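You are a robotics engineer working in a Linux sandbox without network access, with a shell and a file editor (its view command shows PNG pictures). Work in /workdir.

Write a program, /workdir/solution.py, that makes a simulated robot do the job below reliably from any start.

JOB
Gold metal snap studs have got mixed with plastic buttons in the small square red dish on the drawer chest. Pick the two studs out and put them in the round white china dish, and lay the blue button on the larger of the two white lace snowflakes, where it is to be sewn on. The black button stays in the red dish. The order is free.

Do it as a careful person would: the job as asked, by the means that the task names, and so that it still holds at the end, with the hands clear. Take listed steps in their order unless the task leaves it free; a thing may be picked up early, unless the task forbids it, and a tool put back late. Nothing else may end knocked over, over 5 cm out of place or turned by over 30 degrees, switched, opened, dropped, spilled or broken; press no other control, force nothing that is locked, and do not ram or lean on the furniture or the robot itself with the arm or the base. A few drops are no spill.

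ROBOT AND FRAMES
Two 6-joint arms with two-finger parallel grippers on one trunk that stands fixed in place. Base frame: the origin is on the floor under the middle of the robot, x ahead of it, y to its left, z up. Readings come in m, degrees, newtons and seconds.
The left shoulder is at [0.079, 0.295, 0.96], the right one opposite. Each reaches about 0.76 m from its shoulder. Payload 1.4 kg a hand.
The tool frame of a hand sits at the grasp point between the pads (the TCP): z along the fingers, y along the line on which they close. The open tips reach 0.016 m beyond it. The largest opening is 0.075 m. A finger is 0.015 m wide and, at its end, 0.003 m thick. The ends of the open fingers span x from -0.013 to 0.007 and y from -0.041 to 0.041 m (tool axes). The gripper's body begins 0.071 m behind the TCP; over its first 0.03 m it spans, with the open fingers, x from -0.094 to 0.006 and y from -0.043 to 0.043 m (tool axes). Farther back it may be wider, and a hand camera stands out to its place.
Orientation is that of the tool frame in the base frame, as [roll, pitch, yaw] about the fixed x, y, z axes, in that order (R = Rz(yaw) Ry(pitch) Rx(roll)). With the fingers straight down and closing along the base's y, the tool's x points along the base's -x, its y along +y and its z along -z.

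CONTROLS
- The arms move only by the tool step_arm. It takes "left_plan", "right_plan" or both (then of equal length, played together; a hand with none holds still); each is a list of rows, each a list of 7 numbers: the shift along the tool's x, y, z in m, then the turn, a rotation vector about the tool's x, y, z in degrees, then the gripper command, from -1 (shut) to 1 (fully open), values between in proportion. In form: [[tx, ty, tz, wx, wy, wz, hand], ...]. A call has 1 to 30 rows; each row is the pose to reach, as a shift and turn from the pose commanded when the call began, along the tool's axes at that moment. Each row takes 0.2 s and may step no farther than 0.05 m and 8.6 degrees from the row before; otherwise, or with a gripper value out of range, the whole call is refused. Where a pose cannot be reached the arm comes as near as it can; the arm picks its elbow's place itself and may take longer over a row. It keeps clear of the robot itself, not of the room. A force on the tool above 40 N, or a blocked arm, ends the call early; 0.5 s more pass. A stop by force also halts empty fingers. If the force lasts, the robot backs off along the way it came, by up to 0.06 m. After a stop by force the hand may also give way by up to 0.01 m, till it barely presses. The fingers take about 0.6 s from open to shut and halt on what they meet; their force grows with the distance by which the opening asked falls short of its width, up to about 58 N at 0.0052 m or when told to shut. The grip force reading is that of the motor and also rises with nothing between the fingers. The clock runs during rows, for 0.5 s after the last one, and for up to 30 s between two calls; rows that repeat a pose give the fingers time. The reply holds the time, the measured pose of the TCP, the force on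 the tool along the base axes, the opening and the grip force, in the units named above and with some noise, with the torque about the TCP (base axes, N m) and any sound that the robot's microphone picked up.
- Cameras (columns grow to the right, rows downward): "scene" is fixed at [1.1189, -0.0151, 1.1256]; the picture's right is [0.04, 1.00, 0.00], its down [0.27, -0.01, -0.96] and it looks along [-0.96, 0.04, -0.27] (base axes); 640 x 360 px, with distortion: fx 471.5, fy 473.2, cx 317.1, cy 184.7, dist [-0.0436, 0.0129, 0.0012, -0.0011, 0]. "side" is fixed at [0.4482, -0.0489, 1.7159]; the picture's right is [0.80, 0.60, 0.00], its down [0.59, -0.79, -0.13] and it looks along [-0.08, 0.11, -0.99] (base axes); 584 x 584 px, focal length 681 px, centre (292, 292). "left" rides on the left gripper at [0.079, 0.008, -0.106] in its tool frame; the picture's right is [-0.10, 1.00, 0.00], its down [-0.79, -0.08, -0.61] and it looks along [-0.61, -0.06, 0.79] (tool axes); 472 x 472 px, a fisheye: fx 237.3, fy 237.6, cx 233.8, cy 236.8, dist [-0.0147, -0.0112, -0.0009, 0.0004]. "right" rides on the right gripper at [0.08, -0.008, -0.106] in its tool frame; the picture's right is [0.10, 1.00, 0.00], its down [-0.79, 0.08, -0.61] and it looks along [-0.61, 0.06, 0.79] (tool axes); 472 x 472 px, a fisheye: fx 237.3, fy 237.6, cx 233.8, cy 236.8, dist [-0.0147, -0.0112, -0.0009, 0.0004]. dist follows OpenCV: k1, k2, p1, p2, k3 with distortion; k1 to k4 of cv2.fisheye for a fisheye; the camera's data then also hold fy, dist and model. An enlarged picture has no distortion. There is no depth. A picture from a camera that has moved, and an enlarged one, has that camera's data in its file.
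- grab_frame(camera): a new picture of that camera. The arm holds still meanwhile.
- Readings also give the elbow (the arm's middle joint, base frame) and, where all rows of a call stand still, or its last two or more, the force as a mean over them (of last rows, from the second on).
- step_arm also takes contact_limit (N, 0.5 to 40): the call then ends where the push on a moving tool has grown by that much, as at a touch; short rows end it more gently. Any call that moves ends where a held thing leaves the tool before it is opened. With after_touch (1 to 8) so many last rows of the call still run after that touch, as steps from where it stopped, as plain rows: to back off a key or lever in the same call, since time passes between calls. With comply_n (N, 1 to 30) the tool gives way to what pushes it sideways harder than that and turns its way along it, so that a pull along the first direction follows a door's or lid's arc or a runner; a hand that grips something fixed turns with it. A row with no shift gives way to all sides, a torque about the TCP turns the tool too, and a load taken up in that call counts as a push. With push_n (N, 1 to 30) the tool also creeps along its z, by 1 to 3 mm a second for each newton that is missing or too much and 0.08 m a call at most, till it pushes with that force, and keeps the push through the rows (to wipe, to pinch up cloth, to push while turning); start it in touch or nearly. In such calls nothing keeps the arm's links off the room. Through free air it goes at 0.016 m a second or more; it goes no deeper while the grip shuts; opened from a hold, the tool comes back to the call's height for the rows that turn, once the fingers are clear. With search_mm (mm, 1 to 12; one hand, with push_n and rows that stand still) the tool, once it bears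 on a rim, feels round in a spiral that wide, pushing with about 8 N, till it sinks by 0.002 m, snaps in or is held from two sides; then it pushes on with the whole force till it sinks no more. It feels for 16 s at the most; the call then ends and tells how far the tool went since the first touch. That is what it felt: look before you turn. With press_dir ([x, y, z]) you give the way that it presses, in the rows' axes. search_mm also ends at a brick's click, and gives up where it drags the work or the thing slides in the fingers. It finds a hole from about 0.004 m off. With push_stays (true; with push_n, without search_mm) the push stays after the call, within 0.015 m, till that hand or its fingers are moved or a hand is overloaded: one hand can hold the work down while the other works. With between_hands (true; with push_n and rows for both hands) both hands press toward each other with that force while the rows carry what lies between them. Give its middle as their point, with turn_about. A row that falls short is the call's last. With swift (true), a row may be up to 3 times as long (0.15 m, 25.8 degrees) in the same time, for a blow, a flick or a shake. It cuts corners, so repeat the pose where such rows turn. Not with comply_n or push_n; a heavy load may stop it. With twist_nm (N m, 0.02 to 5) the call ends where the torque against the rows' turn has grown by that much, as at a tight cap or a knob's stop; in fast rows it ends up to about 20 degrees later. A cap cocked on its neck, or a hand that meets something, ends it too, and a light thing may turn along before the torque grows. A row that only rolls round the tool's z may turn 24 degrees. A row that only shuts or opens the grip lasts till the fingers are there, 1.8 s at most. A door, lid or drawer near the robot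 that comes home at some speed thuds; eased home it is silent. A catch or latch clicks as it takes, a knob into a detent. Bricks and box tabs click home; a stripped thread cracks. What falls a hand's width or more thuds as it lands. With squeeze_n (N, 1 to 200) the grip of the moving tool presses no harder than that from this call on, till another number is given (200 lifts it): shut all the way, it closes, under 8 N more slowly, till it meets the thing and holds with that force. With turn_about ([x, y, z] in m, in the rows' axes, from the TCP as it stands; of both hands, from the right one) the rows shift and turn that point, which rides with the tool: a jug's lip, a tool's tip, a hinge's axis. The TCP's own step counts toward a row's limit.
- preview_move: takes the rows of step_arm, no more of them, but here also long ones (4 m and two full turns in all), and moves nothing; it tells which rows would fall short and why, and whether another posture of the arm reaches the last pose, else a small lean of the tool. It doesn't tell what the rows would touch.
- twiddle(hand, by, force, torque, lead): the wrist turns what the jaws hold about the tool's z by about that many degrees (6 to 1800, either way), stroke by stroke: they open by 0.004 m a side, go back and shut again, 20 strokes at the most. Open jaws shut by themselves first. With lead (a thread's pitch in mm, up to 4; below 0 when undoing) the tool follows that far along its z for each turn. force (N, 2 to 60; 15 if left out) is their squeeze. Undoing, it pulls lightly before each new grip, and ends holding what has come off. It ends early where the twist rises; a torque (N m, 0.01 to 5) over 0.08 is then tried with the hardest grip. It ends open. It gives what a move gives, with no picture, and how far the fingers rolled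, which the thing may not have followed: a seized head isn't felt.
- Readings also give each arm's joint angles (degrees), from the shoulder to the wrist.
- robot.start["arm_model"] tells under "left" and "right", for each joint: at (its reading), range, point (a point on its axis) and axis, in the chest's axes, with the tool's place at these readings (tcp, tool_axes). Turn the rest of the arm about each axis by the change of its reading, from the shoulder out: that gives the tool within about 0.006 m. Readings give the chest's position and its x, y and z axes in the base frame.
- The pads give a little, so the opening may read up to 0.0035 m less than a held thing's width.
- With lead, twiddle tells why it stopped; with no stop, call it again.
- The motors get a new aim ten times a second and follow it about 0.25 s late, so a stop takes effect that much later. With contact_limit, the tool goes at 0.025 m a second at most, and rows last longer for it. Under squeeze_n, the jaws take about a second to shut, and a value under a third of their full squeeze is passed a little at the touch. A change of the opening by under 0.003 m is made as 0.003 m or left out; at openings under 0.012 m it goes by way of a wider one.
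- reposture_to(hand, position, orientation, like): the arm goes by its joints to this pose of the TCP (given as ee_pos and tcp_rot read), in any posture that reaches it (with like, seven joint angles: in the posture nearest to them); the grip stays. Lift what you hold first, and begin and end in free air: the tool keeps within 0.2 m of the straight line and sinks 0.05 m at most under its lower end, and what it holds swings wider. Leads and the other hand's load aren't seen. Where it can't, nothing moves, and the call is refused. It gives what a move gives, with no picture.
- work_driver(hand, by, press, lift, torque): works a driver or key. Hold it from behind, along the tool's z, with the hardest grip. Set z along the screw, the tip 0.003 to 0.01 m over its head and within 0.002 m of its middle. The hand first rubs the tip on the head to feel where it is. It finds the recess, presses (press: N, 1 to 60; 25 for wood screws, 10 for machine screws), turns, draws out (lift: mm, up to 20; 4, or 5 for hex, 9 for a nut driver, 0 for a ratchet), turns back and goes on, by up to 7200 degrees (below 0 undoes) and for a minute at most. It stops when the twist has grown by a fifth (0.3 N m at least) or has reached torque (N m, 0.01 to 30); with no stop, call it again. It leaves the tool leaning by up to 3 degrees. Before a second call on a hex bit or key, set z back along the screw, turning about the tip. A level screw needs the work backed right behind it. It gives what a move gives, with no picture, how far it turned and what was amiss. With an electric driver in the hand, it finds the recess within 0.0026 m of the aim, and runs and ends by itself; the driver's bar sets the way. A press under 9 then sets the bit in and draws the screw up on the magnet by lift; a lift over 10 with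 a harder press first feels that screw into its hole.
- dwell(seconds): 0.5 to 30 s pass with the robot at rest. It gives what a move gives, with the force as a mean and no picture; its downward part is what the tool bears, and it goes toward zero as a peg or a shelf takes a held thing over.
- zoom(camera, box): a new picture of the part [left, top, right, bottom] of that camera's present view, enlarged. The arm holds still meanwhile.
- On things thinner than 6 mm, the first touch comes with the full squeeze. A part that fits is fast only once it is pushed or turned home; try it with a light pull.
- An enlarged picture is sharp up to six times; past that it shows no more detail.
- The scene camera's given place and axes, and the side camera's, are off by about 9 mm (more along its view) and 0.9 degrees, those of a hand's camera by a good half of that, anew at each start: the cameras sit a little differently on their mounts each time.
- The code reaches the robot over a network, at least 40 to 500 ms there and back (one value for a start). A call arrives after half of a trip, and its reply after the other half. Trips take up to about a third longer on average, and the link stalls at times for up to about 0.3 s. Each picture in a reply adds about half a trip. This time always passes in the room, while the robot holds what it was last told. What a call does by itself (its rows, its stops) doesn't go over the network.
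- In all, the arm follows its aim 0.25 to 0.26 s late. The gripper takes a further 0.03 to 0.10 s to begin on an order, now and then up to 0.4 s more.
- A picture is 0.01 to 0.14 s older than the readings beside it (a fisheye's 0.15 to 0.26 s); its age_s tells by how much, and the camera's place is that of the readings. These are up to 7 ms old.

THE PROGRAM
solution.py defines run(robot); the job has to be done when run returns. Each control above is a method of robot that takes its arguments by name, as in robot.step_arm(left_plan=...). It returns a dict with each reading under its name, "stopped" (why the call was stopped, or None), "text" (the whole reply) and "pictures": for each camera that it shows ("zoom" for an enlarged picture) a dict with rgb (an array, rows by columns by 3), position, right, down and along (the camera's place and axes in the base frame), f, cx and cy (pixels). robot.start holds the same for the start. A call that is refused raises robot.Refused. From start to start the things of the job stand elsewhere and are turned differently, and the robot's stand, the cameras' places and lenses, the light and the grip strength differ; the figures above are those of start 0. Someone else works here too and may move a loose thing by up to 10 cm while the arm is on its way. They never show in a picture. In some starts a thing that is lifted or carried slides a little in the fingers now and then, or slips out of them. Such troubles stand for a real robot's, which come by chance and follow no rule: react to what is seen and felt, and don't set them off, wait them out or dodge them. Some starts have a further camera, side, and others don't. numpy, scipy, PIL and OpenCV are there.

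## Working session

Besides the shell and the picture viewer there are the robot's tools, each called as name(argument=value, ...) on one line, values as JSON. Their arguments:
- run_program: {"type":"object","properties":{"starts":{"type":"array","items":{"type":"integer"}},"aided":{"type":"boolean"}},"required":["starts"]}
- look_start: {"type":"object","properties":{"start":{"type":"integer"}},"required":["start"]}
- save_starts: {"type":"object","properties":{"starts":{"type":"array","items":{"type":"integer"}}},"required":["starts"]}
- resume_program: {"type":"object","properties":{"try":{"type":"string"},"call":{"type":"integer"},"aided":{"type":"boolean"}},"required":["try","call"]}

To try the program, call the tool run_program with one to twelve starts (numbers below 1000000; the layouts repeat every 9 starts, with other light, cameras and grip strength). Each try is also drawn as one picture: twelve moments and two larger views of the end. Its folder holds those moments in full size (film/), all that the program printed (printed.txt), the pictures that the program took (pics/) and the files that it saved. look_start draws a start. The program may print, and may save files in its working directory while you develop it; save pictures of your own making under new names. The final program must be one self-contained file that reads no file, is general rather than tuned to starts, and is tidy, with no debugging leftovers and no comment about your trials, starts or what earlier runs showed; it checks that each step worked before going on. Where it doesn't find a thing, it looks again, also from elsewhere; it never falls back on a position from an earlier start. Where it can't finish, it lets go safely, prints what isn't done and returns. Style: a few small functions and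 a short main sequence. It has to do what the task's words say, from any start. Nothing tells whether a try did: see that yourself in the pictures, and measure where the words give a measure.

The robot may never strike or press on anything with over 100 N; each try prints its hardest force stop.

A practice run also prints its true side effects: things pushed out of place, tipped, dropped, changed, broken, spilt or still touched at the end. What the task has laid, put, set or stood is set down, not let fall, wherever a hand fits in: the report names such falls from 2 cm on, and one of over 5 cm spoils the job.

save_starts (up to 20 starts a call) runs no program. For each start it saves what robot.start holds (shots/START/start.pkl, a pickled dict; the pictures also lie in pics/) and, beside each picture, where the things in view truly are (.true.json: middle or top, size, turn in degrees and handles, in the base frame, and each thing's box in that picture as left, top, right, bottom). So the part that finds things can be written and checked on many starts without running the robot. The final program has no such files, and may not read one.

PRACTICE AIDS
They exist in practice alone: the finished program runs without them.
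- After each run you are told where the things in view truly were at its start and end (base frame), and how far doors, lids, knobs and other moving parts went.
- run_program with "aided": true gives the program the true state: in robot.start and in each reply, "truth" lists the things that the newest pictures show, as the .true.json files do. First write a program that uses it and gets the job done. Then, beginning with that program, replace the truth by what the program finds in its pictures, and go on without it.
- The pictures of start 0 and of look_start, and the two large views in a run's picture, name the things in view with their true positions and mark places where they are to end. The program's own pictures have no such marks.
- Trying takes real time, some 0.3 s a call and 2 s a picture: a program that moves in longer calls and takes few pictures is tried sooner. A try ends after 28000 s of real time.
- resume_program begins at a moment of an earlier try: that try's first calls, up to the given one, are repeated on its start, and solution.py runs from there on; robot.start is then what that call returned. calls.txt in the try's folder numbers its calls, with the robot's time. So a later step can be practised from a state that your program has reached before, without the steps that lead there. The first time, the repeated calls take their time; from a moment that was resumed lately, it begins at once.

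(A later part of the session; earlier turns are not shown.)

run_program(starts=[70,71,72,73,74,75,76,77,78,79,80,81])

```text
start 70: the program ran to its end; ended at 242 s after 191 calls; force stops 0; side effects: none; picture: runs/025_start70/film.png
truly, at the start (base frame, m): snap stud middle [0.382, -0.022, 0.767], turned -90.0 degrees; bead dish middle [0.412, -0.277, 0.779], turned 5.0 degrees; snap stud middle [0.382, -0.058, 0.767], turned -90.0 degrees; button middle [0.418, -0.058, 0.767], turned -90.0 degrees; large lace snowflake middle [0.42, 0.141, 0.763], turned -78.0 degrees; stud dish middle [0.4, -0.04, 0.767], turned -90.0 degrees; button middle [0.418, -0.022, 0.766], turned -90.0 degrees; small lace snowflake middle [0.466, 0.045, 0.763], turned -85.0 degrees; christmas stocking middle [0.5, -0.111, 0.762], its own corners [[0.512, 0.119, 0.763], [0.382, -0.266, 0.761], [0.681, -0.054, 0.763], [0.593, 0.074, 0.764]], 100% lying open; lace bowl middle [0.63, -0.241, 0.778], turned -78.0 degrees; lace house middle [0.524, -0.543, 0.813], turned -57.0 degrees; top chest drawer middle [0.518, -0.02, 0.684], slid to 0.0 (shut 0.0, open 0.344); lace card middle [0.648, -0.514, 0.819], turned -90.0 degrees; quilted placemat middle [0.63, 0.077, 0.761], its own corners [[0.422, 0.225, 0.762], [0.564, -0.154, 0.762], [0.849, -0.068, 0.762], [0.694, 0.31, 0.762]], 100% lying open; tumbler ruler middle [0.683, 0.101, 0.859], turned -62.0 degrees; table runner middle [0.443, -0.605, 0.746], its own corners [[-0.01, -0.427, 0.746], [-0.01, -0.79, 0.746], [0.896, -0.79, 0.746], [0.896, -0.412, 0.746]], 100% lying open
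truly, at the end (base frame, m): snap stud middle [0.397, -0.285, 0.77], turned -88.0 degrees; bead dish middle [0.412, -0.277, 0.779], turned 5.0 degrees; snap stud middle [0.411, -0.293, 0.77], turned -135.0 degrees; button middle [0.429, 0.136, 0.767], turned -22.0 degrees; large lace snowflake middle [0.42, 0.141, 0.763], turned -78.0 degrees; stud dish middle [0.4, -0.037, 0.767], turned -91.0 degrees; christmas stocking middle [0.5, -0.111, 0.762], its own corners [[0.512, 0.119, 0.763], [0.382, -0.266, 0.761], [0.681, -0.054, 0.763], [0.593, 0.074, 0.764]], 100% lying open; small lace snowflake middle [0.466, 0.045, 0.763], turned -85.0 degrees; button middle [0.418, -0.021, 0.766], turned -90.0 degrees; lace house middle [0.524, -0.543, 0.813], turned -57.0 degrees; lace bowl middle [0.63, -0.241, 0.778], turned -78.0 degrees; lace card middle [0.648, -0.514, 0.819], turned -90.0 degrees; table runner middle [0.443, -0.605, 0.746], its own corners [[-0.01, -0.427, 0.746], [-0.01, -0.79, 0.746], [0.896, -0.79, 0.746], [0.896, -0.412, 0.746]], 100% lying open; tumbler ruler middle [0.683, 0.101, 0.859], turned -62.0 degrees; quilted placemat middle [0.63, 0.077, 0.761], its own corners [[0.422, 0.225, 0.762], [0.564, -0.154, 0.762], [0.849, -0.068, 0.762], [0.694, 0.31, 0.762]], 100% lying open; wrought easel middle [0.697, 0.104, 0.887], turned -62.0 degrees
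truly, parts that move: top chest drawer slides from 0 (shut) to 344 (open) mm: 0 at the start, 0 to 0 on the way, 0 at the end; second chest drawer slides from 0 (shut) to 344 (open) mm: 0 at the start, 0 to 0 on the way, 0 at the end; third chest drawer slides from 0 (shut) to 344 (open) mm: 0 at the start, 0 to 0 on the way, 0 at the end

start 71: the program ran to its end; ended at 244 s after 186 calls; force stops 0; side effects: none; picture: runs/025_start71/film.png
truly, at the start (base frame, m): snap stud middle [0.432, -0.022, 0.766], turned -90.0 degrees; bead dish middle [0.464, -0.243, 0.78], turned -82.0 degrees; snap stud middle [0.432, -0.058, 0.767], turned -90.0 degrees; button middle [0.468, -0.058, 0.766], turned -90.0 degrees; large lace snowflake middle [0.47, 0.141, 0.763], turned -78.0 degrees; stud dish middle [0.45, -0.04, 0.766], turned -90.0 degrees; button middle [0.468, -0.022, 0.766], turned -90.0 degrees; small lace snowflake middle [0.516, 0.045, 0.763], turned -85.0 degrees; christmas stocking middle [0.55, -0.111, 0.762], its own corners [[0.562, 0.119, 0.763], [0.43, -0.266, 0.762], [0.731, -0.054, 0.763], [0.643, 0.074, 0.764]], 100% lying open; lace bowl middle [0.68, -0.241, 0.778], turned -78.0 degrees; top chest drawer middle [0.568, -0.02, 0.684], slid to 0.0 (shut 0.0, open 0.344)
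truly, at the end (base frame, m): snap stud middle [0.462, -0.246, 0.771], turned -80.0 degrees; bead dish middle [0.464, -0.243, 0.78], turned -82.0 degrees; snap stud middle [0.466, -0.23, 0.771], turned -127.0 degrees; button middle [0.468, 0.14, 0.767], turned -21.0 degrees; large lace snowflake middle [0.47, 0.141, 0.763], turned -78.0 degrees; stud dish middle [0.452, -0.037, 0.767], turned -92.0 degrees; christmas stocking middle [0.55, -0.111, 0.762], its own corners [[0.562, 0.119, 0.763], [0.43, -0.266, 0.762], [0.731, -0.054, 0.763], [0.643, 0.074, 0.764]], 100% lying open; button middle [0.472, -0.022, 0.766], turned -92.0 degrees; small lace snowflake middle [0.516, 0.045, 0.763], turned -85.0 degrees; lace house middle [0.574, -0.543, 0.813], turned -57.0 degrees; lace bowl middle [0.68, -0.241, 0.778], turned -78.0 degrees; table runner middle [0.493, -0.605, 0.746], its own corners [[0.04, -0.428, 0.746], [0.04, -0.79, 0.746], [0.946, -0.79, 0.746], [0.946, -0.412, 0.746]], 100% lying open; lace card middle [0.698, -0.514, 0.819], turned -90.0 degrees
truly, parts that move: top chest drawer slides from 0 (shut) to 344 (open) mm: 0 at the start, 0 to 0 on the way, 0 at the end; second chest drawer slides from 0 (shut) to 344 (open) mm: 0 at the start, 0 to 0 on the way, 0 at the end; third chest drawer slides from 0 (shut) to 344 (open) mm: 0 at the start, 0 to 0 on the way, 0 at the end

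start 72: the program ran to its end; ended at 261 s after 188 calls; force stops 0; side effects: none; picture: runs/025_start72/film.png
truly, at the start (base frame, m): snap stud middle [0.432, 0.078, 0.766], turned -90.0 degrees; bead dish middle [0.447, -0.167, 0.78], turned -96.0 degrees; snap stud middle [0.432, 0.042, 0.767], turned -90.0 degrees; button middle [0.468, 0.042, 0.766], turned -90.0 degrees; large lace snowflake middle [0.47, 0.241, 0.763], turned -78.0 degrees; stud dish middle [0.45, 0.06, 0.766], turned -90.0 degrees; button middle [0.468, 0.078, 0.766], turned -90.0 degrees; small lace snowflake middle [0.516, 0.145, 0.763], turned -85.0 degrees; christmas stocking middle [0.55, -0.011, 0.762], its own corners [[0.562, 0.219, 0.763], [0.433, -0.162, 0.761], [0.731, 0.046, 0.763], [0.643, 0.174, 0.764]], 100% lying open; top chest drawer middle [0.568, 0.08, 0.684], slid to 0.0 (shut 0.0, open 0.344)
truly, at the end (base frame, m): snap stud middle [0.452, -0.158, 0.771], turned -26.0 degrees; bead dish middle [0.447, -0.167, 0.78], turned -96.0 degrees; snap stud middle [0.444, -0.169, 0.77], turned -134.0 degrees; button middle [0.47, 0.24, 0.767], turned -8.0 degrees; large lace snowflake middle [0.47, 0.241, 0.763], turned -78.0 degrees; small lace snowflake middle [0.516, 0.145, 0.763], turned -85.0 degrees; lace house middle [0.574, -0.443, 0.813], turned -57.0 degrees; button middle [0.47, 0.081, 0.766], turned -90.0 degrees; stud dish middle [0.455, 0.065, 0.767], turned -92.0 degrees; table runner middle [0.493, -0.505, 0.746], its own corners [[0.04, -0.328, 0.746], [0.04, -0.69, 0.746], [0.946, -0.69, 0.746], [0.946, -0.312, 0.746]], 100% lying open; lace card middle [0.698, -0.414, 0.819], turned -90.0 degrees; christmas stocking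 middle [0.55, -0.011, 0.762], its own corners [[0.562, 0.219, 0.763], [0.433, -0.162, 0.761], [0.731, 0.046, 0.763], [0.643, 0.174, 0.764]], 100% lying open; lace bowl middle [0.68, -0.141, 0.778], turned -78.0 degrees; tumbler ruler middle [0.733, 0.201, 0.859], turned -62.0 degrees
truly, parts that move: top chest drawer slides from 0 (shut) to 344 (open) mm: 0 at the start, 0 to 0 on the way, 0 at the end; second chest drawer slides from 0 (shut) to 344 (open) mm: 0 at the start, 0 to 0 on the way, 0 at the end; third chest drawer slides from 0 (shut) to 344 (open) mm: 0 at the start, 0 to 0 on the way, 0 at the end

start 73: the program ran to its end; ended at 246 s after 185 calls; force stops 0; side effects: none; picture: runs/025_start73/film.png
truly, at the start (base frame, m): snap stud middle [0.432, 0.028, 0.767], turned -90.0 degrees; bead dish middle [0.46, -0.198, 0.78], turned 158.0 degrees; snap stud middle [0.432, -0.008, 0.767], turned -90.0 degrees; button middle [0.468, -0.008, 0.767], turned -90.0 degrees; large lace snowflake middle [0.47, 0.191, 0.763], turned -78.0 degrees; stud dish middle [0.45, 0.01, 0.767], turned -90.0 degrees; button middle [0.468, 0.028, 0.766], turned -90.0 degrees; small lace snowflake middle [0.516, 0.095, 0.763], turned -85.0 degrees; christmas stocking middle [0.55, -0.061, 0.762], its own corners [[0.562, 0.169, 0.763], [0.431, -0.216, 0.762], [0.731, -0.004, 0.763], [0.643, 0.124, 0.764]], 100% lying open; top chest drawer middle [0.568, 0.03, 0.684], slid to 0.0 (shut 0.0, open 0.344); lace bowl middle [0.68, -0.191, 0.778], turned -78.0 degrees
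truly, at the end (base frame, m): snap stud middle [0.45, -0.203, 0.771], turned -79.0 degrees; bead dish middle [0.46, -0.198, 0.78], turned 158.0 degrees; snap stud middle [0.459, -0.186, 0.771], turned -127.0 degrees; button middle [0.475, 0.19, 0.767], turned -16.0 degrees; large lace snowflake middle [0.47, 0.191, 0.763], turned -78.0 degrees; small lace snowflake middle [0.516, 0.095, 0.763], turned -85.0 degrees; lace house middle [0.574, -0.493, 0.813], turned -57.0 degrees; button middle [0.472, 0.031, 0.766], turned -90.0 degrees; stud dish middle [0.457, 0.014, 0.767], turned -91.0 degrees; table runner middle [0.493, -0.555, 0.746], its own corners [[0.04, -0.378, 0.746], [0.04, -0.74, 0.746], [0.946, -0.74, 0.746], [0.946, -0.362, 0.746]], 100% lying open; christmas stocking middle [0.55, -0.061, 0.762], its own corners [[0.562, 0.169, 0.763], [0.431, -0.217, 0.762], [0.731, -0.004, 0.763], [0.643, 0.124, 0.764]], 100% lying open; lace card middle [0.698, -0.464, 0.819], turned -90.0 degrees; lace bowl middle [0.68, -0.191, 0.778], turned -78.0 degrees
truly, parts that move: top chest drawer slides from 0 (shut) to 344 (open) mm: 0 at the start, 0 to 0 on the way, 0 at the end; second chest drawer slides from 0 (shut) to 344 (open) mm: 0 at the start, 0 to 0 on the way, 0 at the end; third chest drawer slides from 0 (shut) to 344 (open) mm: 0 at the start, 0 to 0 on the way, 0 at the end

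start 74: the program ran to its end; ended at 295 s after 228 calls; force stops 0; side effects: none; picture: runs/025_start74/film.png
truly, at the start (base frame, m): snap stud middle [0.382, 0.028, 0.767], turned -90.0 degrees; bead dish middle [0.408, -0.201, 0.78], turned 67.0 degrees; snap stud middle [0.382, -0.008, 0.767], turned -90.0 degrees; button middle [0.418, -0.008, 0.767], turned -90.0 degrees; large lace snowflake middle [0.42, 0.191, 0.763], turned -78.0 degrees; button middle [0.418, 0.028, 0.766], turned -90.0 degrees; stud dish middle [0.4, 0.01, 0.767], turned -90.0 degrees; small lace snowflake middle [0.466, 0.095, 0.763], turned -85.0 degrees; christmas stocking middle [0.5, -0.061, 0.762], its own corners [[0.512, 0.169, 0.763], [0.381, -0.214, 0.763], [0.681, -0.004, 0.763], [0.593, 0.124, 0.764]], 100% lying open; top chest drawer middle [0.518, 0.03, 0.684], slid to 0.0 (shut 0.0, open 0.344); tumbler ruler middle [0.683, 0.151, 0.859], turned -62.0 degrees; quilted placemat middle [0.63, 0.127, 0.761], its own corners [[0.422, 0.275, 0.762], [0.564, -0.104, 0.762], [0.849, -0.018, 0.762], [0.694, 0.36, 0.762]], 100% lying open; lace bowl middle [0.63, -0.191, 0.778], turned -78.0 degrees; wrought easel middle [0.697, 0.154, 0.887], turned -62.0 degrees; second chest drawer middle [0.518, 0.03, 0.601], slid to 0.0 (shut 0.0, open 0.344); lace house middle [0.524, -0.493, 0.813], turned -57.0 degrees
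truly, at the end (base frame, m): snap stud middle [0.399, -0.203, 0.771], turned -66.0 degrees; bead dish middle [0.408, -0.201, 0.78], turned 67.0 degrees; snap stud middle [0.416, -0.207, 0.771], turned -156.0 degrees; button middle [0.419, 0.195, 0.767], turned -41.0 degrees; large lace snowflake middle [0.42, 0.191, 0.763], turned -78.0 degrees; small lace snowflake middle [0.466, 0.095, 0.763], turned -81.0 degrees; lace house middle [0.524, -0.493, 0.813], turned -57.0 degrees; button middle [0.419, 0.031, 0.766], turned -89.0 degrees; stud dish middle [0.402, 0.014, 0.767], turned -91.0 degrees; table runner middle [0.443, -0.555, 0.746], its own corners [[-0.01, -0.377, 0.746], [-0.01, -0.74, 0.746], [0.896, -0.74, 0.746], [0.896, -0.362, 0.746]], 100% lying open; christmas stocking middle [0.5, -0.061, 0.762], its own corners [[0.512, 0.169, 0.763], [0.381, -0.214, 0.763], [0.681, -0.004, 0.763], [0.593, 0.124, 0.764]], 100% lying open; lace card middle [0.648, -0.464, 0.819], turned -90.0 degrees; lace bowl middle [0.63, -0.191, 0.778], turned -78.0 degrees; tumbler ruler middle [0.683, 0.151, 0.859], turned -62.0 degrees; quilted placemat middle [0.63, 0.127, 0.761], its own corners [[0.422, 0.275, 0.762], [0.564, -0.104, 0.762], [0.849, -0.018, 0.762], [0.694, 0.36, 0.762]], 100% lying open; wrought easel middle [0.697, 0.154, 0.887], turned -62.0 degrees
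truly, parts that move: top chest drawer slides from 0 (shut) to 344 (open) mm: 0 at the start, 0 to 0 on the way, 0 at the end; second chest drawer slides from 0 (shut) to 344 (open) mm: 0 at the start, 0 to 0 on the way, 0 at the end; third chest drawer slides from 0 (shut) to 344 (open) mm: 0 at the start, 0 to 0 on the way, 0 at the end

start 75: the program ran to its end; ended at 211 s after 190 calls; force stops 0; side effects: none; picture: runs/025_start75/film.png
truly, at the start (base frame, m): snap stud middle [0.432, 0.028, 0.767], turned -90.0 degrees; bead dish middle [0.448, -0.206, 0.78], turned -4.0 degrees; snap stud middle [0.432, -0.008, 0.767], turned -90.0 degrees; button middle [0.468, -0.008, 0.767], turned -90.0 degrees; large lace snowflake middle [0.47, 0.191, 0.763], turned -78.0 degrees; stud dish middle [0.45, 0.01, 0.767], turned -90.0 degrees; button middle [0.468, 0.028, 0.766], turned -90.0 degrees; christmas stocking middle [0.55, -0.06, 0.762], its own corners [[0.562, 0.169, 0.763], [0.434, -0.212, 0.761], [0.731, -0.004, 0.763], [0.643, 0.124, 0.764]], 100% lying open; small lace snowflake middle [0.516, 0.095, 0.763], turned -85.0 degrees; lace bowl middle [0.68, -0.191, 0.778], turned -78.0 degrees; top chest drawer middle [0.568, 0.03, 0.684], slid to 0.0 (shut 0.0, open 0.344)
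truly, at the end (base frame, m): snap stud middle [0.437, -0.224, 0.77], turned -67.0 degrees; bead dish middle [0.448, -0.206, 0.78], turned -4.0 degrees; snap stud middle [0.447, -0.206, 0.771], turned -122.0 degrees; button middle [0.472, 0.189, 0.767], turned -8.0 degrees; large lace snowflake middle [0.47, 0.191, 0.763], turned -77.0 degrees; small lace snowflake middle [0.516, 0.095, 0.763], turned -85.0 degrees; lace house middle [0.574, -0.493, 0.813], turned -57.0 degrees; button middle [0.473, 0.03, 0.766], turned -89.0 degrees; stud dish middle [0.458, 0.014, 0.767], turned -91.0 degrees; table runner middle [0.493, -0.555, 0.746], its own corners [[0.04, -0.378, 0.746], [0.04, -0.74, 0.746], [0.946, -0.74, 0.746], [0.946, -0.362, 0.746]], 100% lying open; christmas stocking middle [0.55, -0.06, 0.762], its own corners [[0.562, 0.169, 0.763], [0.434, -0.212, 0.761], [0.731, -0.004, 0.763], [0.643, 0.124, 0.764]], 100% lying open; lace card middle [0.698, -0.464, 0.819], turned -90.0 degrees; lace bowl middle [0.68, -0.191, 0.778], turned -78.0 degrees
truly, parts that move: top chest drawer slides from 0 (shut) to 344 (open) mm: 0 at the start, 0 to 0 on the way, 0 at the end; second chest drawer slides from 0 (shut) to 344 (open) mm: 0 at the start, 0 to 0 on the way, 0 at the end; third chest drawer slides from 0 (shut) to 344 (open) mm: 0 at the start, 0 to 0 on the way, 0 at the end; fourth chest drawer slides from 0 (shut) to 344 (open) mm: 0 at the start, 0 to 0 on the way, 0 at the end

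start 76: the program ran to its end; ended at 307 s after 281 calls; force stops 0; side effects: none; picture: runs/025_start76/film.png
truly, at the start (base frame, m): snap stud middle [0.432, -0.022, 0.767], turned -90.0 degrees; bead dish middle [0.473, -0.259, 0.78], turned -176.0 degrees; snap stud middle [0.432, -0.058, 0.767], turned -90.0 degrees; button middle [0.468, -0.058, 0.767], turned -90.0 degrees; large lace snowflake middle [0.47, 0.141, 0.763], turned -78.0 degrees; stud dish middle [0.45, -0.04, 0.767], turned -90.0 degrees; button middle [0.468, -0.022, 0.766], turned -90.0 degrees; small lace snowflake middle [0.516, 0.045, 0.763], turned -85.0 degrees; christmas stocking middle [0.55, -0.111, 0.762], its own corners [[0.562, 0.119, 0.763], [0.431, -0.266, 0.762], [0.731, -0.054, 0.763], [0.643, 0.074, 0.764]], 100% lying open; top chest drawer middle [0.568, -0.02, 0.684], slid to 0.0 (shut 0.0, open 0.344)
truly, at the end (base frame, m): snap stud middle [0.456, -0.251, 0.772], turned -94.0 degrees; bead dish middle [0.474, -0.259, 0.78], turned -177.0 degrees; snap stud middle [0.472, -0.259, 0.771], turned -169.0 degrees; button middle [0.468, 0.142, 0.767], turned -110.0 degrees; large lace snowflake middle [0.47, 0.141, 0.763], turned -78.0 degrees; stud dish middle [0.471, -0.034, 0.768], turned -94.0 degrees; christmas stocking middle [0.551, -0.111, 0.762], its own corners [[0.563, 0.119, 0.763], [0.431, -0.265, 0.762], [0.732, -0.053, 0.763], [0.641, 0.073, 0.764]], 100% lying open; small lace snowflake middle [0.517, 0.047, 0.763], turned -87.0 degrees; button middle [0.485, -0.018, 0.767], turned -93.0 degrees; lace house middle [0.574, -0.543, 0.813], turned -57.0 degrees; table runner middle [0.493, -0.605, 0.746], its own corners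 [[0.04, -0.428, 0.746], [0.04, -0.79, 0.746], [0.946, -0.79, 0.746], [0.946, -0.412, 0.746]], 100% lying open; lace bowl middle [0.68, -0.241, 0.778], turned -78.0 degrees
truly, parts that move: top chest drawer slides from 0 (shut) to 344 (open) mm: 0 at the start, 0 to 0 on the way, 0 at the end; second chest drawer slides from 0 (shut) to 344 (open) mm: 0 at the start, 0 to 0 on the way, 0 at the end; third chest drawer slides from 0 (shut) to 344 (open) mm: 0 at the start, 0 to 0 on the way, 0 at the end; fourth chest drawer slides from 0 (shut) to 344 (open) mm: -0 at the start, -0 to -0 on the way, -0 at the end

start 77: the program ran to its end; ended at 243 s after 199 calls; force stops 0; side effects: none; picture: runs/025_start77/film.png
truly, at the start (base frame, m): snap stud middle [0.432, 0.028, 0.767], turned -90.0 degrees; bead dish middle [0.462, -0.196, 0.78], turned 99.0 degrees; snap stud middle [0.432, -0.008, 0.767], turned -90.0 degrees; button middle [0.468, -0.008, 0.767], turned -90.0 degrees; large lace snowflake middle [0.47, 0.191, 0.763], turned -78.0 degrees; stud dish middle [0.45, 0.01, 0.767], turned -90.0 degrees; button middle [0.468, 0.028, 0.766], turned -90.0 degrees; small lace snowflake middle [0.516, 0.095, 0.763], turned -85.0 degrees; christmas stocking middle [0.55, -0.061, 0.762], its own corners [[0.562, 0.169, 0.763], [0.432, -0.215, 0.766], [0.731, -0.004, 0.763], [0.643, 0.124, 0.764]], 100% lying open; top chest drawer middle [0.568, 0.03, 0.684], slid to 0.0 (shut 0.0, open 0.344); lace bowl middle [0.68, -0.191, 0.778], turned -78.0 degrees; quilted placemat middle [0.68, 0.127, 0.761], its own corners [[0.472, 0.275, 0.762], [0.614, -0.104, 0.762], [0.899, -0.018, 0.762], [0.744, 0.36, 0.762]], 100% lying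 open; tumbler ruler middle [0.733, 0.151, 0.859], turned -62.0 degrees
truly, at the end (base frame, m): snap stud middle [0.457, -0.196, 0.771], turned -83.0 degrees; bead dish middle [0.461, -0.196, 0.78], turned 100.0 degrees; snap stud middle [0.475, -0.209, 0.771], turned -134.0 degrees; button middle [0.473, 0.19, 0.767], turned -10.0 degrees; large lace snowflake middle [0.47, 0.191, 0.763], turned -78.0 degrees; small lace snowflake middle [0.516, 0.095, 0.763], turned -85.0 degrees; lace house middle [0.574, -0.493, 0.813], turned -57.0 degrees; button middle [0.471, 0.031, 0.766], turned -90.0 degrees; stud dish middle [0.454, 0.014, 0.767], turned -91.0 degrees; table runner middle [0.493, -0.555, 0.746], its own corners [[0.04, -0.378, 0.746], [0.04, -0.74, 0.746], [0.946, -0.74, 0.746], [0.946, -0.362, 0.746]], 100% lying open; christmas stocking middle [0.55, -0.061, 0.762], its own corners [[0.562, 0.169, 0.763], [0.432, -0.215, 0.766], [0.731, -0.004, 0.763], [0.643, 0.124, 0.764]], 100% lying open; lace card middle [0.698, -0.464, 0.819], turned -90.0 degrees; lace bowl middle [0.68, -0.191, 0.778], turned -78.0 degrees
truly, parts that move: top chest drawer slides from 0 (shut) to 344 (open) mm: 0 at the start, 0 to 0 on the way, 0 at the end; second chest drawer slides from 0 (shut) to 344 (open) mm: 0 at the start, 0 to 0 on the way, 0 at the end; third chest drawer slides from 0 (shut) to 344 (open) mm: 0 at the start, 0 to 0 on the way, 0 at the end

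start 78: the program ran to its end; ended at 278 s after 192 calls; force stops 0; side effects: none; picture: runs/025_start78/film.png
truly, at the start (base frame, m): snap stud middle [0.432, 0.028, 0.767], turned -90.0 degrees; bead dish middle [0.456, -0.233, 0.779], turned 114.0 degrees; snap stud middle [0.432, -0.008, 0.767], turned -90.0 degrees; button middle [0.468, -0.008, 0.767], turned -90.0 degrees; large lace snowflake middle [0.47, 0.191, 0.763], turned -78.0 degrees; stud dish middle [0.45, 0.01, 0.767], turned -90.0 degrees; button middle [0.468, 0.028, 0.766], turned -90.0 degrees; christmas stocking middle [0.55, -0.06, 0.762], its own corners [[0.562, 0.169, 0.763], [0.432, -0.216, 0.761], [0.731, -0.004, 0.763], [0.643, 0.124, 0.764]], 100% lying open; small lace snowflake middle [0.516, 0.095, 0.763], turned -85.0 degrees; top chest drawer middle [0.568, 0.03, 0.684], slid to 0.0 (shut 0.0, open 0.344); lace bowl middle [0.68, -0.191, 0.778], turned -78.0 degrees
truly, at the end (base frame, m): snap stud middle [0.448, -0.236, 0.77], turned -84.0 degrees; bead dish middle [0.456, -0.233, 0.779], turned 114.0 degrees; snap stud middle [0.466, -0.241, 0.77], turned -121.0 degrees; button middle [0.473, 0.188, 0.767], turned -109.0 degrees; large lace snowflake middle [0.47, 0.191, 0.763], turned -78.0 degrees; small lace snowflake middle [0.516, 0.095, 0.763], turned -85.0 degrees; lace house middle [0.574, -0.493, 0.813], turned -57.0 degrees; button middle [0.468, 0.028, 0.767], turned -89.0 degrees; stud dish middle [0.453, 0.011, 0.767], turned -92.0 degrees; table runner middle [0.493, -0.555, 0.746], its own corners [[0.04, -0.378, 0.746], [0.04, -0.74, 0.746], [0.946, -0.74, 0.746], [0.946, -0.362, 0.746]], 100% lying open; christmas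 stocking middle [0.55, -0.06, 0.762], its own corners [[0.562, 0.169, 0.763], [0.432, -0.216, 0.761], [0.731, -0.004, 0.763], [0.643, 0.124, 0.764]], 100% lying open; lace card middle [0.698, -0.464, 0.819], turned -90.0 degrees; lace bowl middle [0.68, -0.191, 0.778], turned -78.0 degrees
truly, parts that move: top chest drawer slides from 0 (shut) to 344 (open) mm: 0 at the start, 0 to 0 on the way, 0 at the end; second chest drawer slides from 0 (shut) to 344 (open) mm: 0 at the start, 0 to 0 on the way, 0 at the end; third chest drawer slides from 0 (shut) to 344 (open) mm: 0 at the start, 0 to 0 on the way, 0 at the end

start 79: the program ran to its end; ended at 256 s after 236 calls; force stops 0; side effects: none; picture: runs/025_start79/film.png
truly, at the start (base frame, m): snap stud middle [0.382, -0.022, 0.767], turned -90.0 degrees; bead dish middle [0.412, -0.277, 0.779], turned 5.0 degrees; snap stud middle [0.382, -0.058, 0.767], turned -90.0 degrees; button middle [0.418, -0.058, 0.767], turned -90.0 degrees; large lace snowflake middle [0.42, 0.141, 0.763], turned -78.0 degrees; stud dish middle [0.4, -0.04, 0.767], turned -90.0 degrees; button middle [0.418, -0.022, 0.766], turned -90.0 degrees; small lace snowflake middle [0.466, 0.045, 0.763], turned -85.0 degrees; christmas stocking middle [0.5, -0.111, 0.762], its own corners [[0.512, 0.119, 0.763], [0.382, -0.266, 0.761], [0.681, -0.054, 0.763], [0.593, 0.074, 0.764]], 100% lying open; lace bowl middle [0.63, -0.241, 0.778], turned -78.0 degrees; top chest drawer middle [0.518, -0.02, 0.684], slid to 0.0 (shut 0.0, open 0.344); lace house middle [0.524, -0.543, 0.813], turned -57.0 degrees; quilted placemat middle [0.63, 0.077, 0.761], its own corners [[0.422, 0.225, 0.762], [0.564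, -0.154, 0.762], [0.849, -0.068, 0.762], [0.694, 0.31, 0.762]], 100% lying open; tumbler ruler middle [0.683, 0.101, 0.859], turned -62.0 degrees; lace card middle [0.648, -0.514, 0.819], turned -90.0 degrees
truly, at the end (base frame, m): snap stud middle [0.394, -0.287, 0.77], turned -88.0 degrees; bead dish middle [0.412, -0.277, 0.779], turned 5.0 degrees; snap stud middle [0.408, -0.295, 0.77], turned -172.0 degrees; button middle [0.425, 0.138, 0.767], turned -19.0 degrees; large lace snowflake middle [0.42, 0.141, 0.763], turned -78.0 degrees; stud dish middle [0.403, -0.037, 0.767], turned -89.0 degrees; christmas stocking middle [0.5, -0.111, 0.762], its own corners [[0.512, 0.119, 0.763], [0.382, -0.266, 0.761], [0.681, -0.054, 0.763], [0.593, 0.074, 0.764]], 100% lying open; button middle [0.419, -0.021, 0.766], turned -89.0 degrees; small lace snowflake middle [0.466, 0.045, 0.763], turned -85.0 degrees; lace house middle [0.524, -0.543, 0.813], turned -57.0 degrees; lace bowl middle [0.63, -0.241, 0.778], turned -78.0 degrees; lace card middle [0.648, -0.514, 0.819], turned -90.0 degrees; table runner middle [0.443, -0.605, 0.746], its own corners [[-0.01, -0.427, 0.746], [-0.01, -0.79, 0.746], [0.896, -0.79, 0.746], [0.896, -0.412, 0.746]], 100% lying open; tumbler ruler middle [0.683, 0.101, 0.859], turned -62.0 degrees
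truly, parts that move: top chest drawer slides from 0 (shut) to 344 (open) mm: 0 at the start, 0 to 0 on the way, 0 at the end; second chest drawer slides from 0 (shut) to 344 (open) mm: 0 at the start, 0 to 0 on the way, 0 at the end; third chest drawer slides from 0 (shut) to 344 (open) mm: 0 at the start, 0 to 0 on the way, 0 at the end

start 80: the program ran to its end; ended at 261 s after 214 calls; force stops 0; side effects: none; picture: runs/025_start80/film.png
truly, at the start (base frame, m): snap stud middle [0.432, -0.022, 0.766], turned -90.0 degrees; bead dish middle [0.464, -0.243, 0.78], turned -82.0 degrees; snap stud middle [0.432, -0.058, 0.767], turned -90.0 degrees; button middle [0.468, -0.058, 0.766], turned -90.0 degrees; large lace snowflake middle [0.47, 0.141, 0.763], turned -78.0 degrees; stud dish middle [0.45, -0.04, 0.766], turned -90.0 degrees; button middle [0.468, -0.022, 0.766], turned -90.0 degrees; small lace snowflake middle [0.516, 0.045, 0.763], turned -85.0 degrees; christmas stocking middle [0.55, -0.111, 0.762], its own corners [[0.562, 0.119, 0.763], [0.43, -0.266, 0.762], [0.731, -0.054, 0.763], [0.643, 0.074, 0.764]], 100% lying open; top chest drawer middle [0.568, -0.02, 0.684], slid to 0.0 (shut 0.0, open 0.344)
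truly, at the end (base frame, m): snap stud middle [0.459, -0.256, 0.771], turned -77.0 degrees; bead dish middle [0.464, -0.243, 0.78], turned -82.0 degrees; snap stud middle [0.46, -0.239, 0.771], turned -126.0 degrees; button middle [0.471, 0.138, 0.767], turned -109.0 degrees; large lace snowflake middle [0.47, 0.141, 0.763], turned -78.0 degrees; stud dish middle [0.456, -0.036, 0.767], turned -90.0 degrees; christmas stocking middle [0.55, -0.111, 0.762], its own corners [[0.562, 0.119, 0.763], [0.43, -0.266, 0.762], [0.731, -0.054, 0.763], [0.643, 0.074, 0.764]], 100% lying open; button middle [0.472, -0.019, 0.766], turned -88.0 degrees; small lace snowflake middle [0.516, 0.045, 0.763], turned -85.0 degrees; lace house middle [0.574, -0.543, 0.813], turned -57.0 degrees; lace bowl middle [0.68, -0.241, 0.778], turned -78.0 degrees; table runner middle [0.493, -0.605, 0.746], its own corners [[0.04, -0.428, 0.746], [0.04, -0.79, 0.746], [0.946, -0.79, 0.746], [0.946, -0.412, 0.746]], 100% lying open
truly, parts that move: top chest drawer slides from 0 (shut) to 344 (open) mm: 0 at the start, 0 to 0 on the way, 0 at the end; second chest drawer slides from 0 (shut) to 344 (open) mm: 0 at the start, 0 to 0 on the way, 0 at the end; third chest drawer slides from 0 (shut) to 344 (open) mm: 0 at the start, 0 to 0 on the way, 0 at the end; fourth chest drawer slides from 0 (shut) to 344 (open) mm: 0 at the start, 0 to 0 on the way, 0 at the end

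start 81: the program ran to its end; ended at 366 s after 289 calls; force stops 0; side effects: none; picture: runs/025_start81/film.png
truly, at the start (base frame, m): snap stud middle [0.432, 0.078, 0.766], turned -90.0 degrees; bead dish middle [0.447, -0.167, 0.78], turned -96.0 degrees; snap stud middle [0.432, 0.042, 0.767], turned -90.0 degrees; button middle [0.468, 0.042, 0.766], turned -90.0 degrees; large lace snowflake middle [0.47, 0.241, 0.763], turned -78.0 degrees; button middle [0.468, 0.078, 0.766], turned -90.0 degrees; stud dish middle [0.45, 0.06, 0.766], turned -90.0 degrees; small lace snowflake middle [0.516, 0.145, 0.763], turned -85.0 degrees; christmas stocking middle [0.55, -0.011, 0.762], its own corners [[0.562, 0.219, 0.763], [0.433, -0.162, 0.761], [0.731, 0.046, 0.763], [0.643, 0.174, 0.764]], 100% lying open; top chest drawer middle [0.568, 0.08, 0.684], slid to 0.0 (shut 0.0, open 0.344); tumbler ruler middle [0.733, 0.201, 0.859], turned -62.0 degrees; quilted placemat middle [0.68, 0.177, 0.761], its own corners [[0.472, 0.325, 0.762], [0.614, -0.054, 0.762], [0.899, 0.032, 0.762], [0.744, 0.41, 0.762]], 100% lying open; wrought easel middle [0.747, 0.204, 0.887], turned -62.0 degrees
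truly, at the end (base frame, m): snap stud middle [0.439, -0.169, 0.77], turned -13.0 degrees; bead dish middle [0.447, -0.167, 0.78], turned -96.0 degrees; snap stud middle [0.45, -0.166, 0.771], turned -115.0 degrees; button middle [0.463, 0.253, 0.767], turned 69.0 degrees; large lace snowflake middle [0.47, 0.241, 0.763], turned -78.0 degrees; button middle [0.436, 0.078, 0.766], turned -77.0 degrees; small lace snowflake middle [0.516, 0.145, 0.763], turned -85.0 degrees; lace house middle [0.574, -0.443, 0.813], turned -57.0 degrees; stud dish middle [0.452, 0.062, 0.766], turned -90.0 degrees; table runner middle [0.493, -0.505, 0.746], its own corners [[0.04, -0.328, 0.746], [0.04, -0.69, 0.746], [0.946, -0.69, 0.746], [0.946, -0.312, 0.746]], 100% lying open; lace card middle [0.698, -0.414, 0.819], turned -90.0 degrees; christmas stocking middle [0.55, -0.011, 0.762], its own corners [[0.562, 0.219, 0.763], [0.433, -0.162, 0.761], [0.731, 0.046, 0.763], [0.642, 0.174, 0.764]], 100% lying open; tumbler ruler middle [0.733, 0.201, 0.859], turned -62.0 degrees
truly, parts that move: top chest drawer slides from 0 (shut) to 344 (open) mm: 0 at the start, 0 to 0 on the way, 0 at the end; second chest drawer slides from 0 (shut) to 344 (open) mm: 0 at the start, 0 to 0 on the way, 0 at the end; third chest drawer slides from 0 (shut) to 344 (open) mm: 0 at the start, 0 to 0 on the way, 0 at the end
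```

```bash
cd /workdir; cat runs/025_*/printed.txt | head; head -12 runs/025_start81/calls.txt | cut -c1-200; ls runs/025_start81/pics | head -8; ls runs/025_start81/pics | wc -l; for n in 70 71 72 73 74 75 76 77 78 79 80 81; do echo $n $(grep -c "squeeze_n.: 15\|squeeze_n=15" runs/025_start$n/calls.txt); done
```

```text
1 1.7 s step_arm
2 4.8 s step_arm
3 5.0 s zoom
4 5.3 s zoom
5 7.1 s step_arm
6 7.3 s zoom
7 7.6 s zoom
8 9.6 s step_arm
9 9.8 s zoom
10 10.2 s zoom
11 12.2 s step_arm
12 12.4 s zoom
000_left.json
000_left.png
000_right.json
000_right.png
000_scene.json
000_scene.png
000_side.json
000_side.png
222
70 0
71 0
72 0
73 0
74 0
75 0
76 0
77 0
78 0
79 0
80 0
81 0
```

View /workdir/runs/025_start81/film.png

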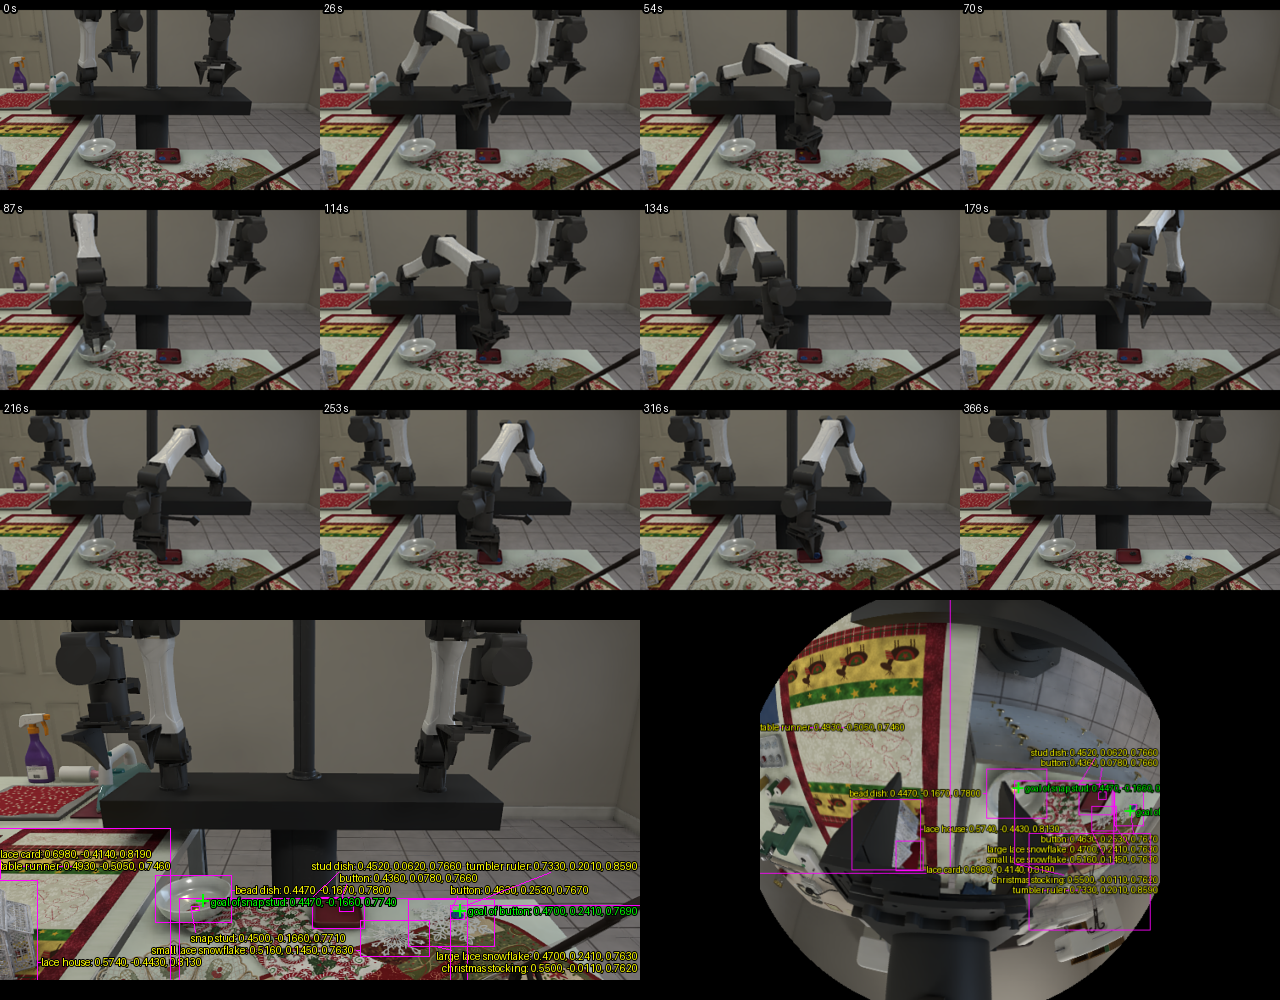

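```bash
cd /workdir; ls runs/025_start81/pics | sed -n '9,14p'; cat runs/025_start81/pics/$(ls runs/025_start81/pics | grep json | sed -n 10p) | cut -c1-400; cat > dev/strip.py <<'E'
import sys,glob,cv2,numpy as np
d,a,b,step,cols,size=sys.argv[1],*map(int,sys.argv[2:7])
fs=sorted(glob.glob(d+'/pics/*zoom*.png'));print(len(fs))
ims=[]
for i in range(a,min(b,len(fs)),step):
    im=cv2.resize(cv2.imread(fs[i]),(size,size),interpolation=cv2.INTER_AREA)
    cv2.putText(im,str(i),(3,14),0,0.5,(0,255,255),1);ims.append(im)
while len(ims)%cols: ims.append(ims[0]*0)
cv2.imwrite(sys.argv[7] if len(sys.argv)>7 else 'dev/a.png',np.vstack([np.hstack(ims[i:i+cols]) for i in range(0,len(ims),cols)]))
E
python dev/strip.py runs/025_start81 54 200 1 10 150
```

```text
003_zoom.json
003_zoom.png
005_zoom.json
005_zoom.png
007_zoom.json
007_zoom.png
{"position": [0.3402, -0.1355, 1.0055], "right": [-0.6039, 0.7967, -0.0222], "down": [0.4802, 0.386, 0.7876], "along": [0.6362, 0.4651, -0.6157], "f": 464.7, "cx": 235.3, "cy": 305.9, "age_s": 0.157}
107
```

View /workdir/dev/a.png

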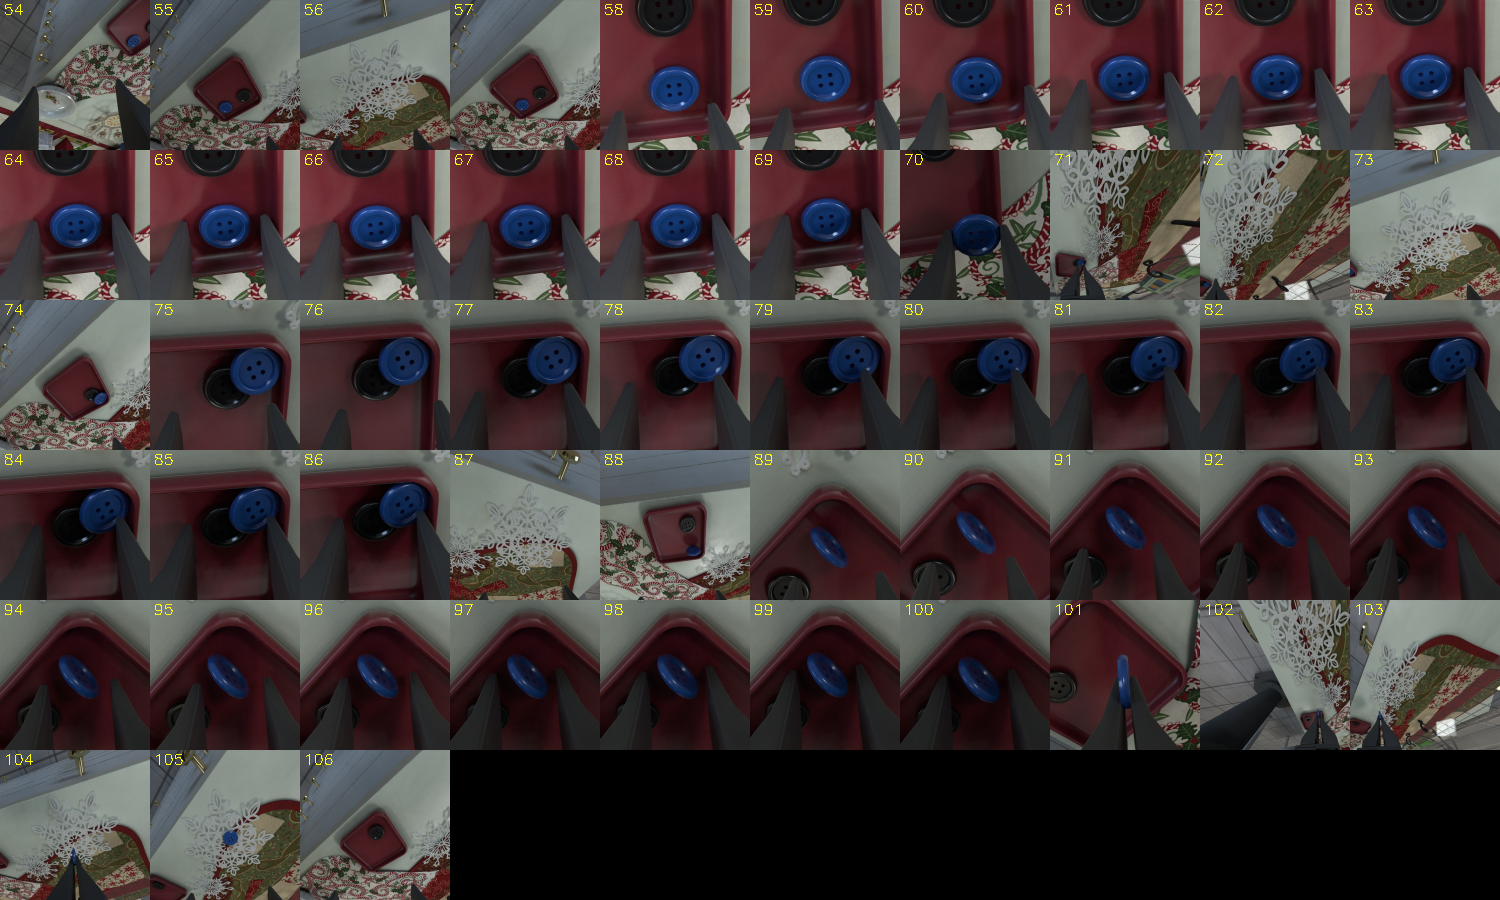

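```bash
cd /workdir; python dev/strip.py runs/025_start76 10 200 2 10 140 dev/a.png; python dev/strip.py runs/025_start74 52 200 1 10 130 dev/b.png; python dev/strip.py runs/025_start79 10 90 2 10 130 dev/c.png
```

```text
111
90
97
```

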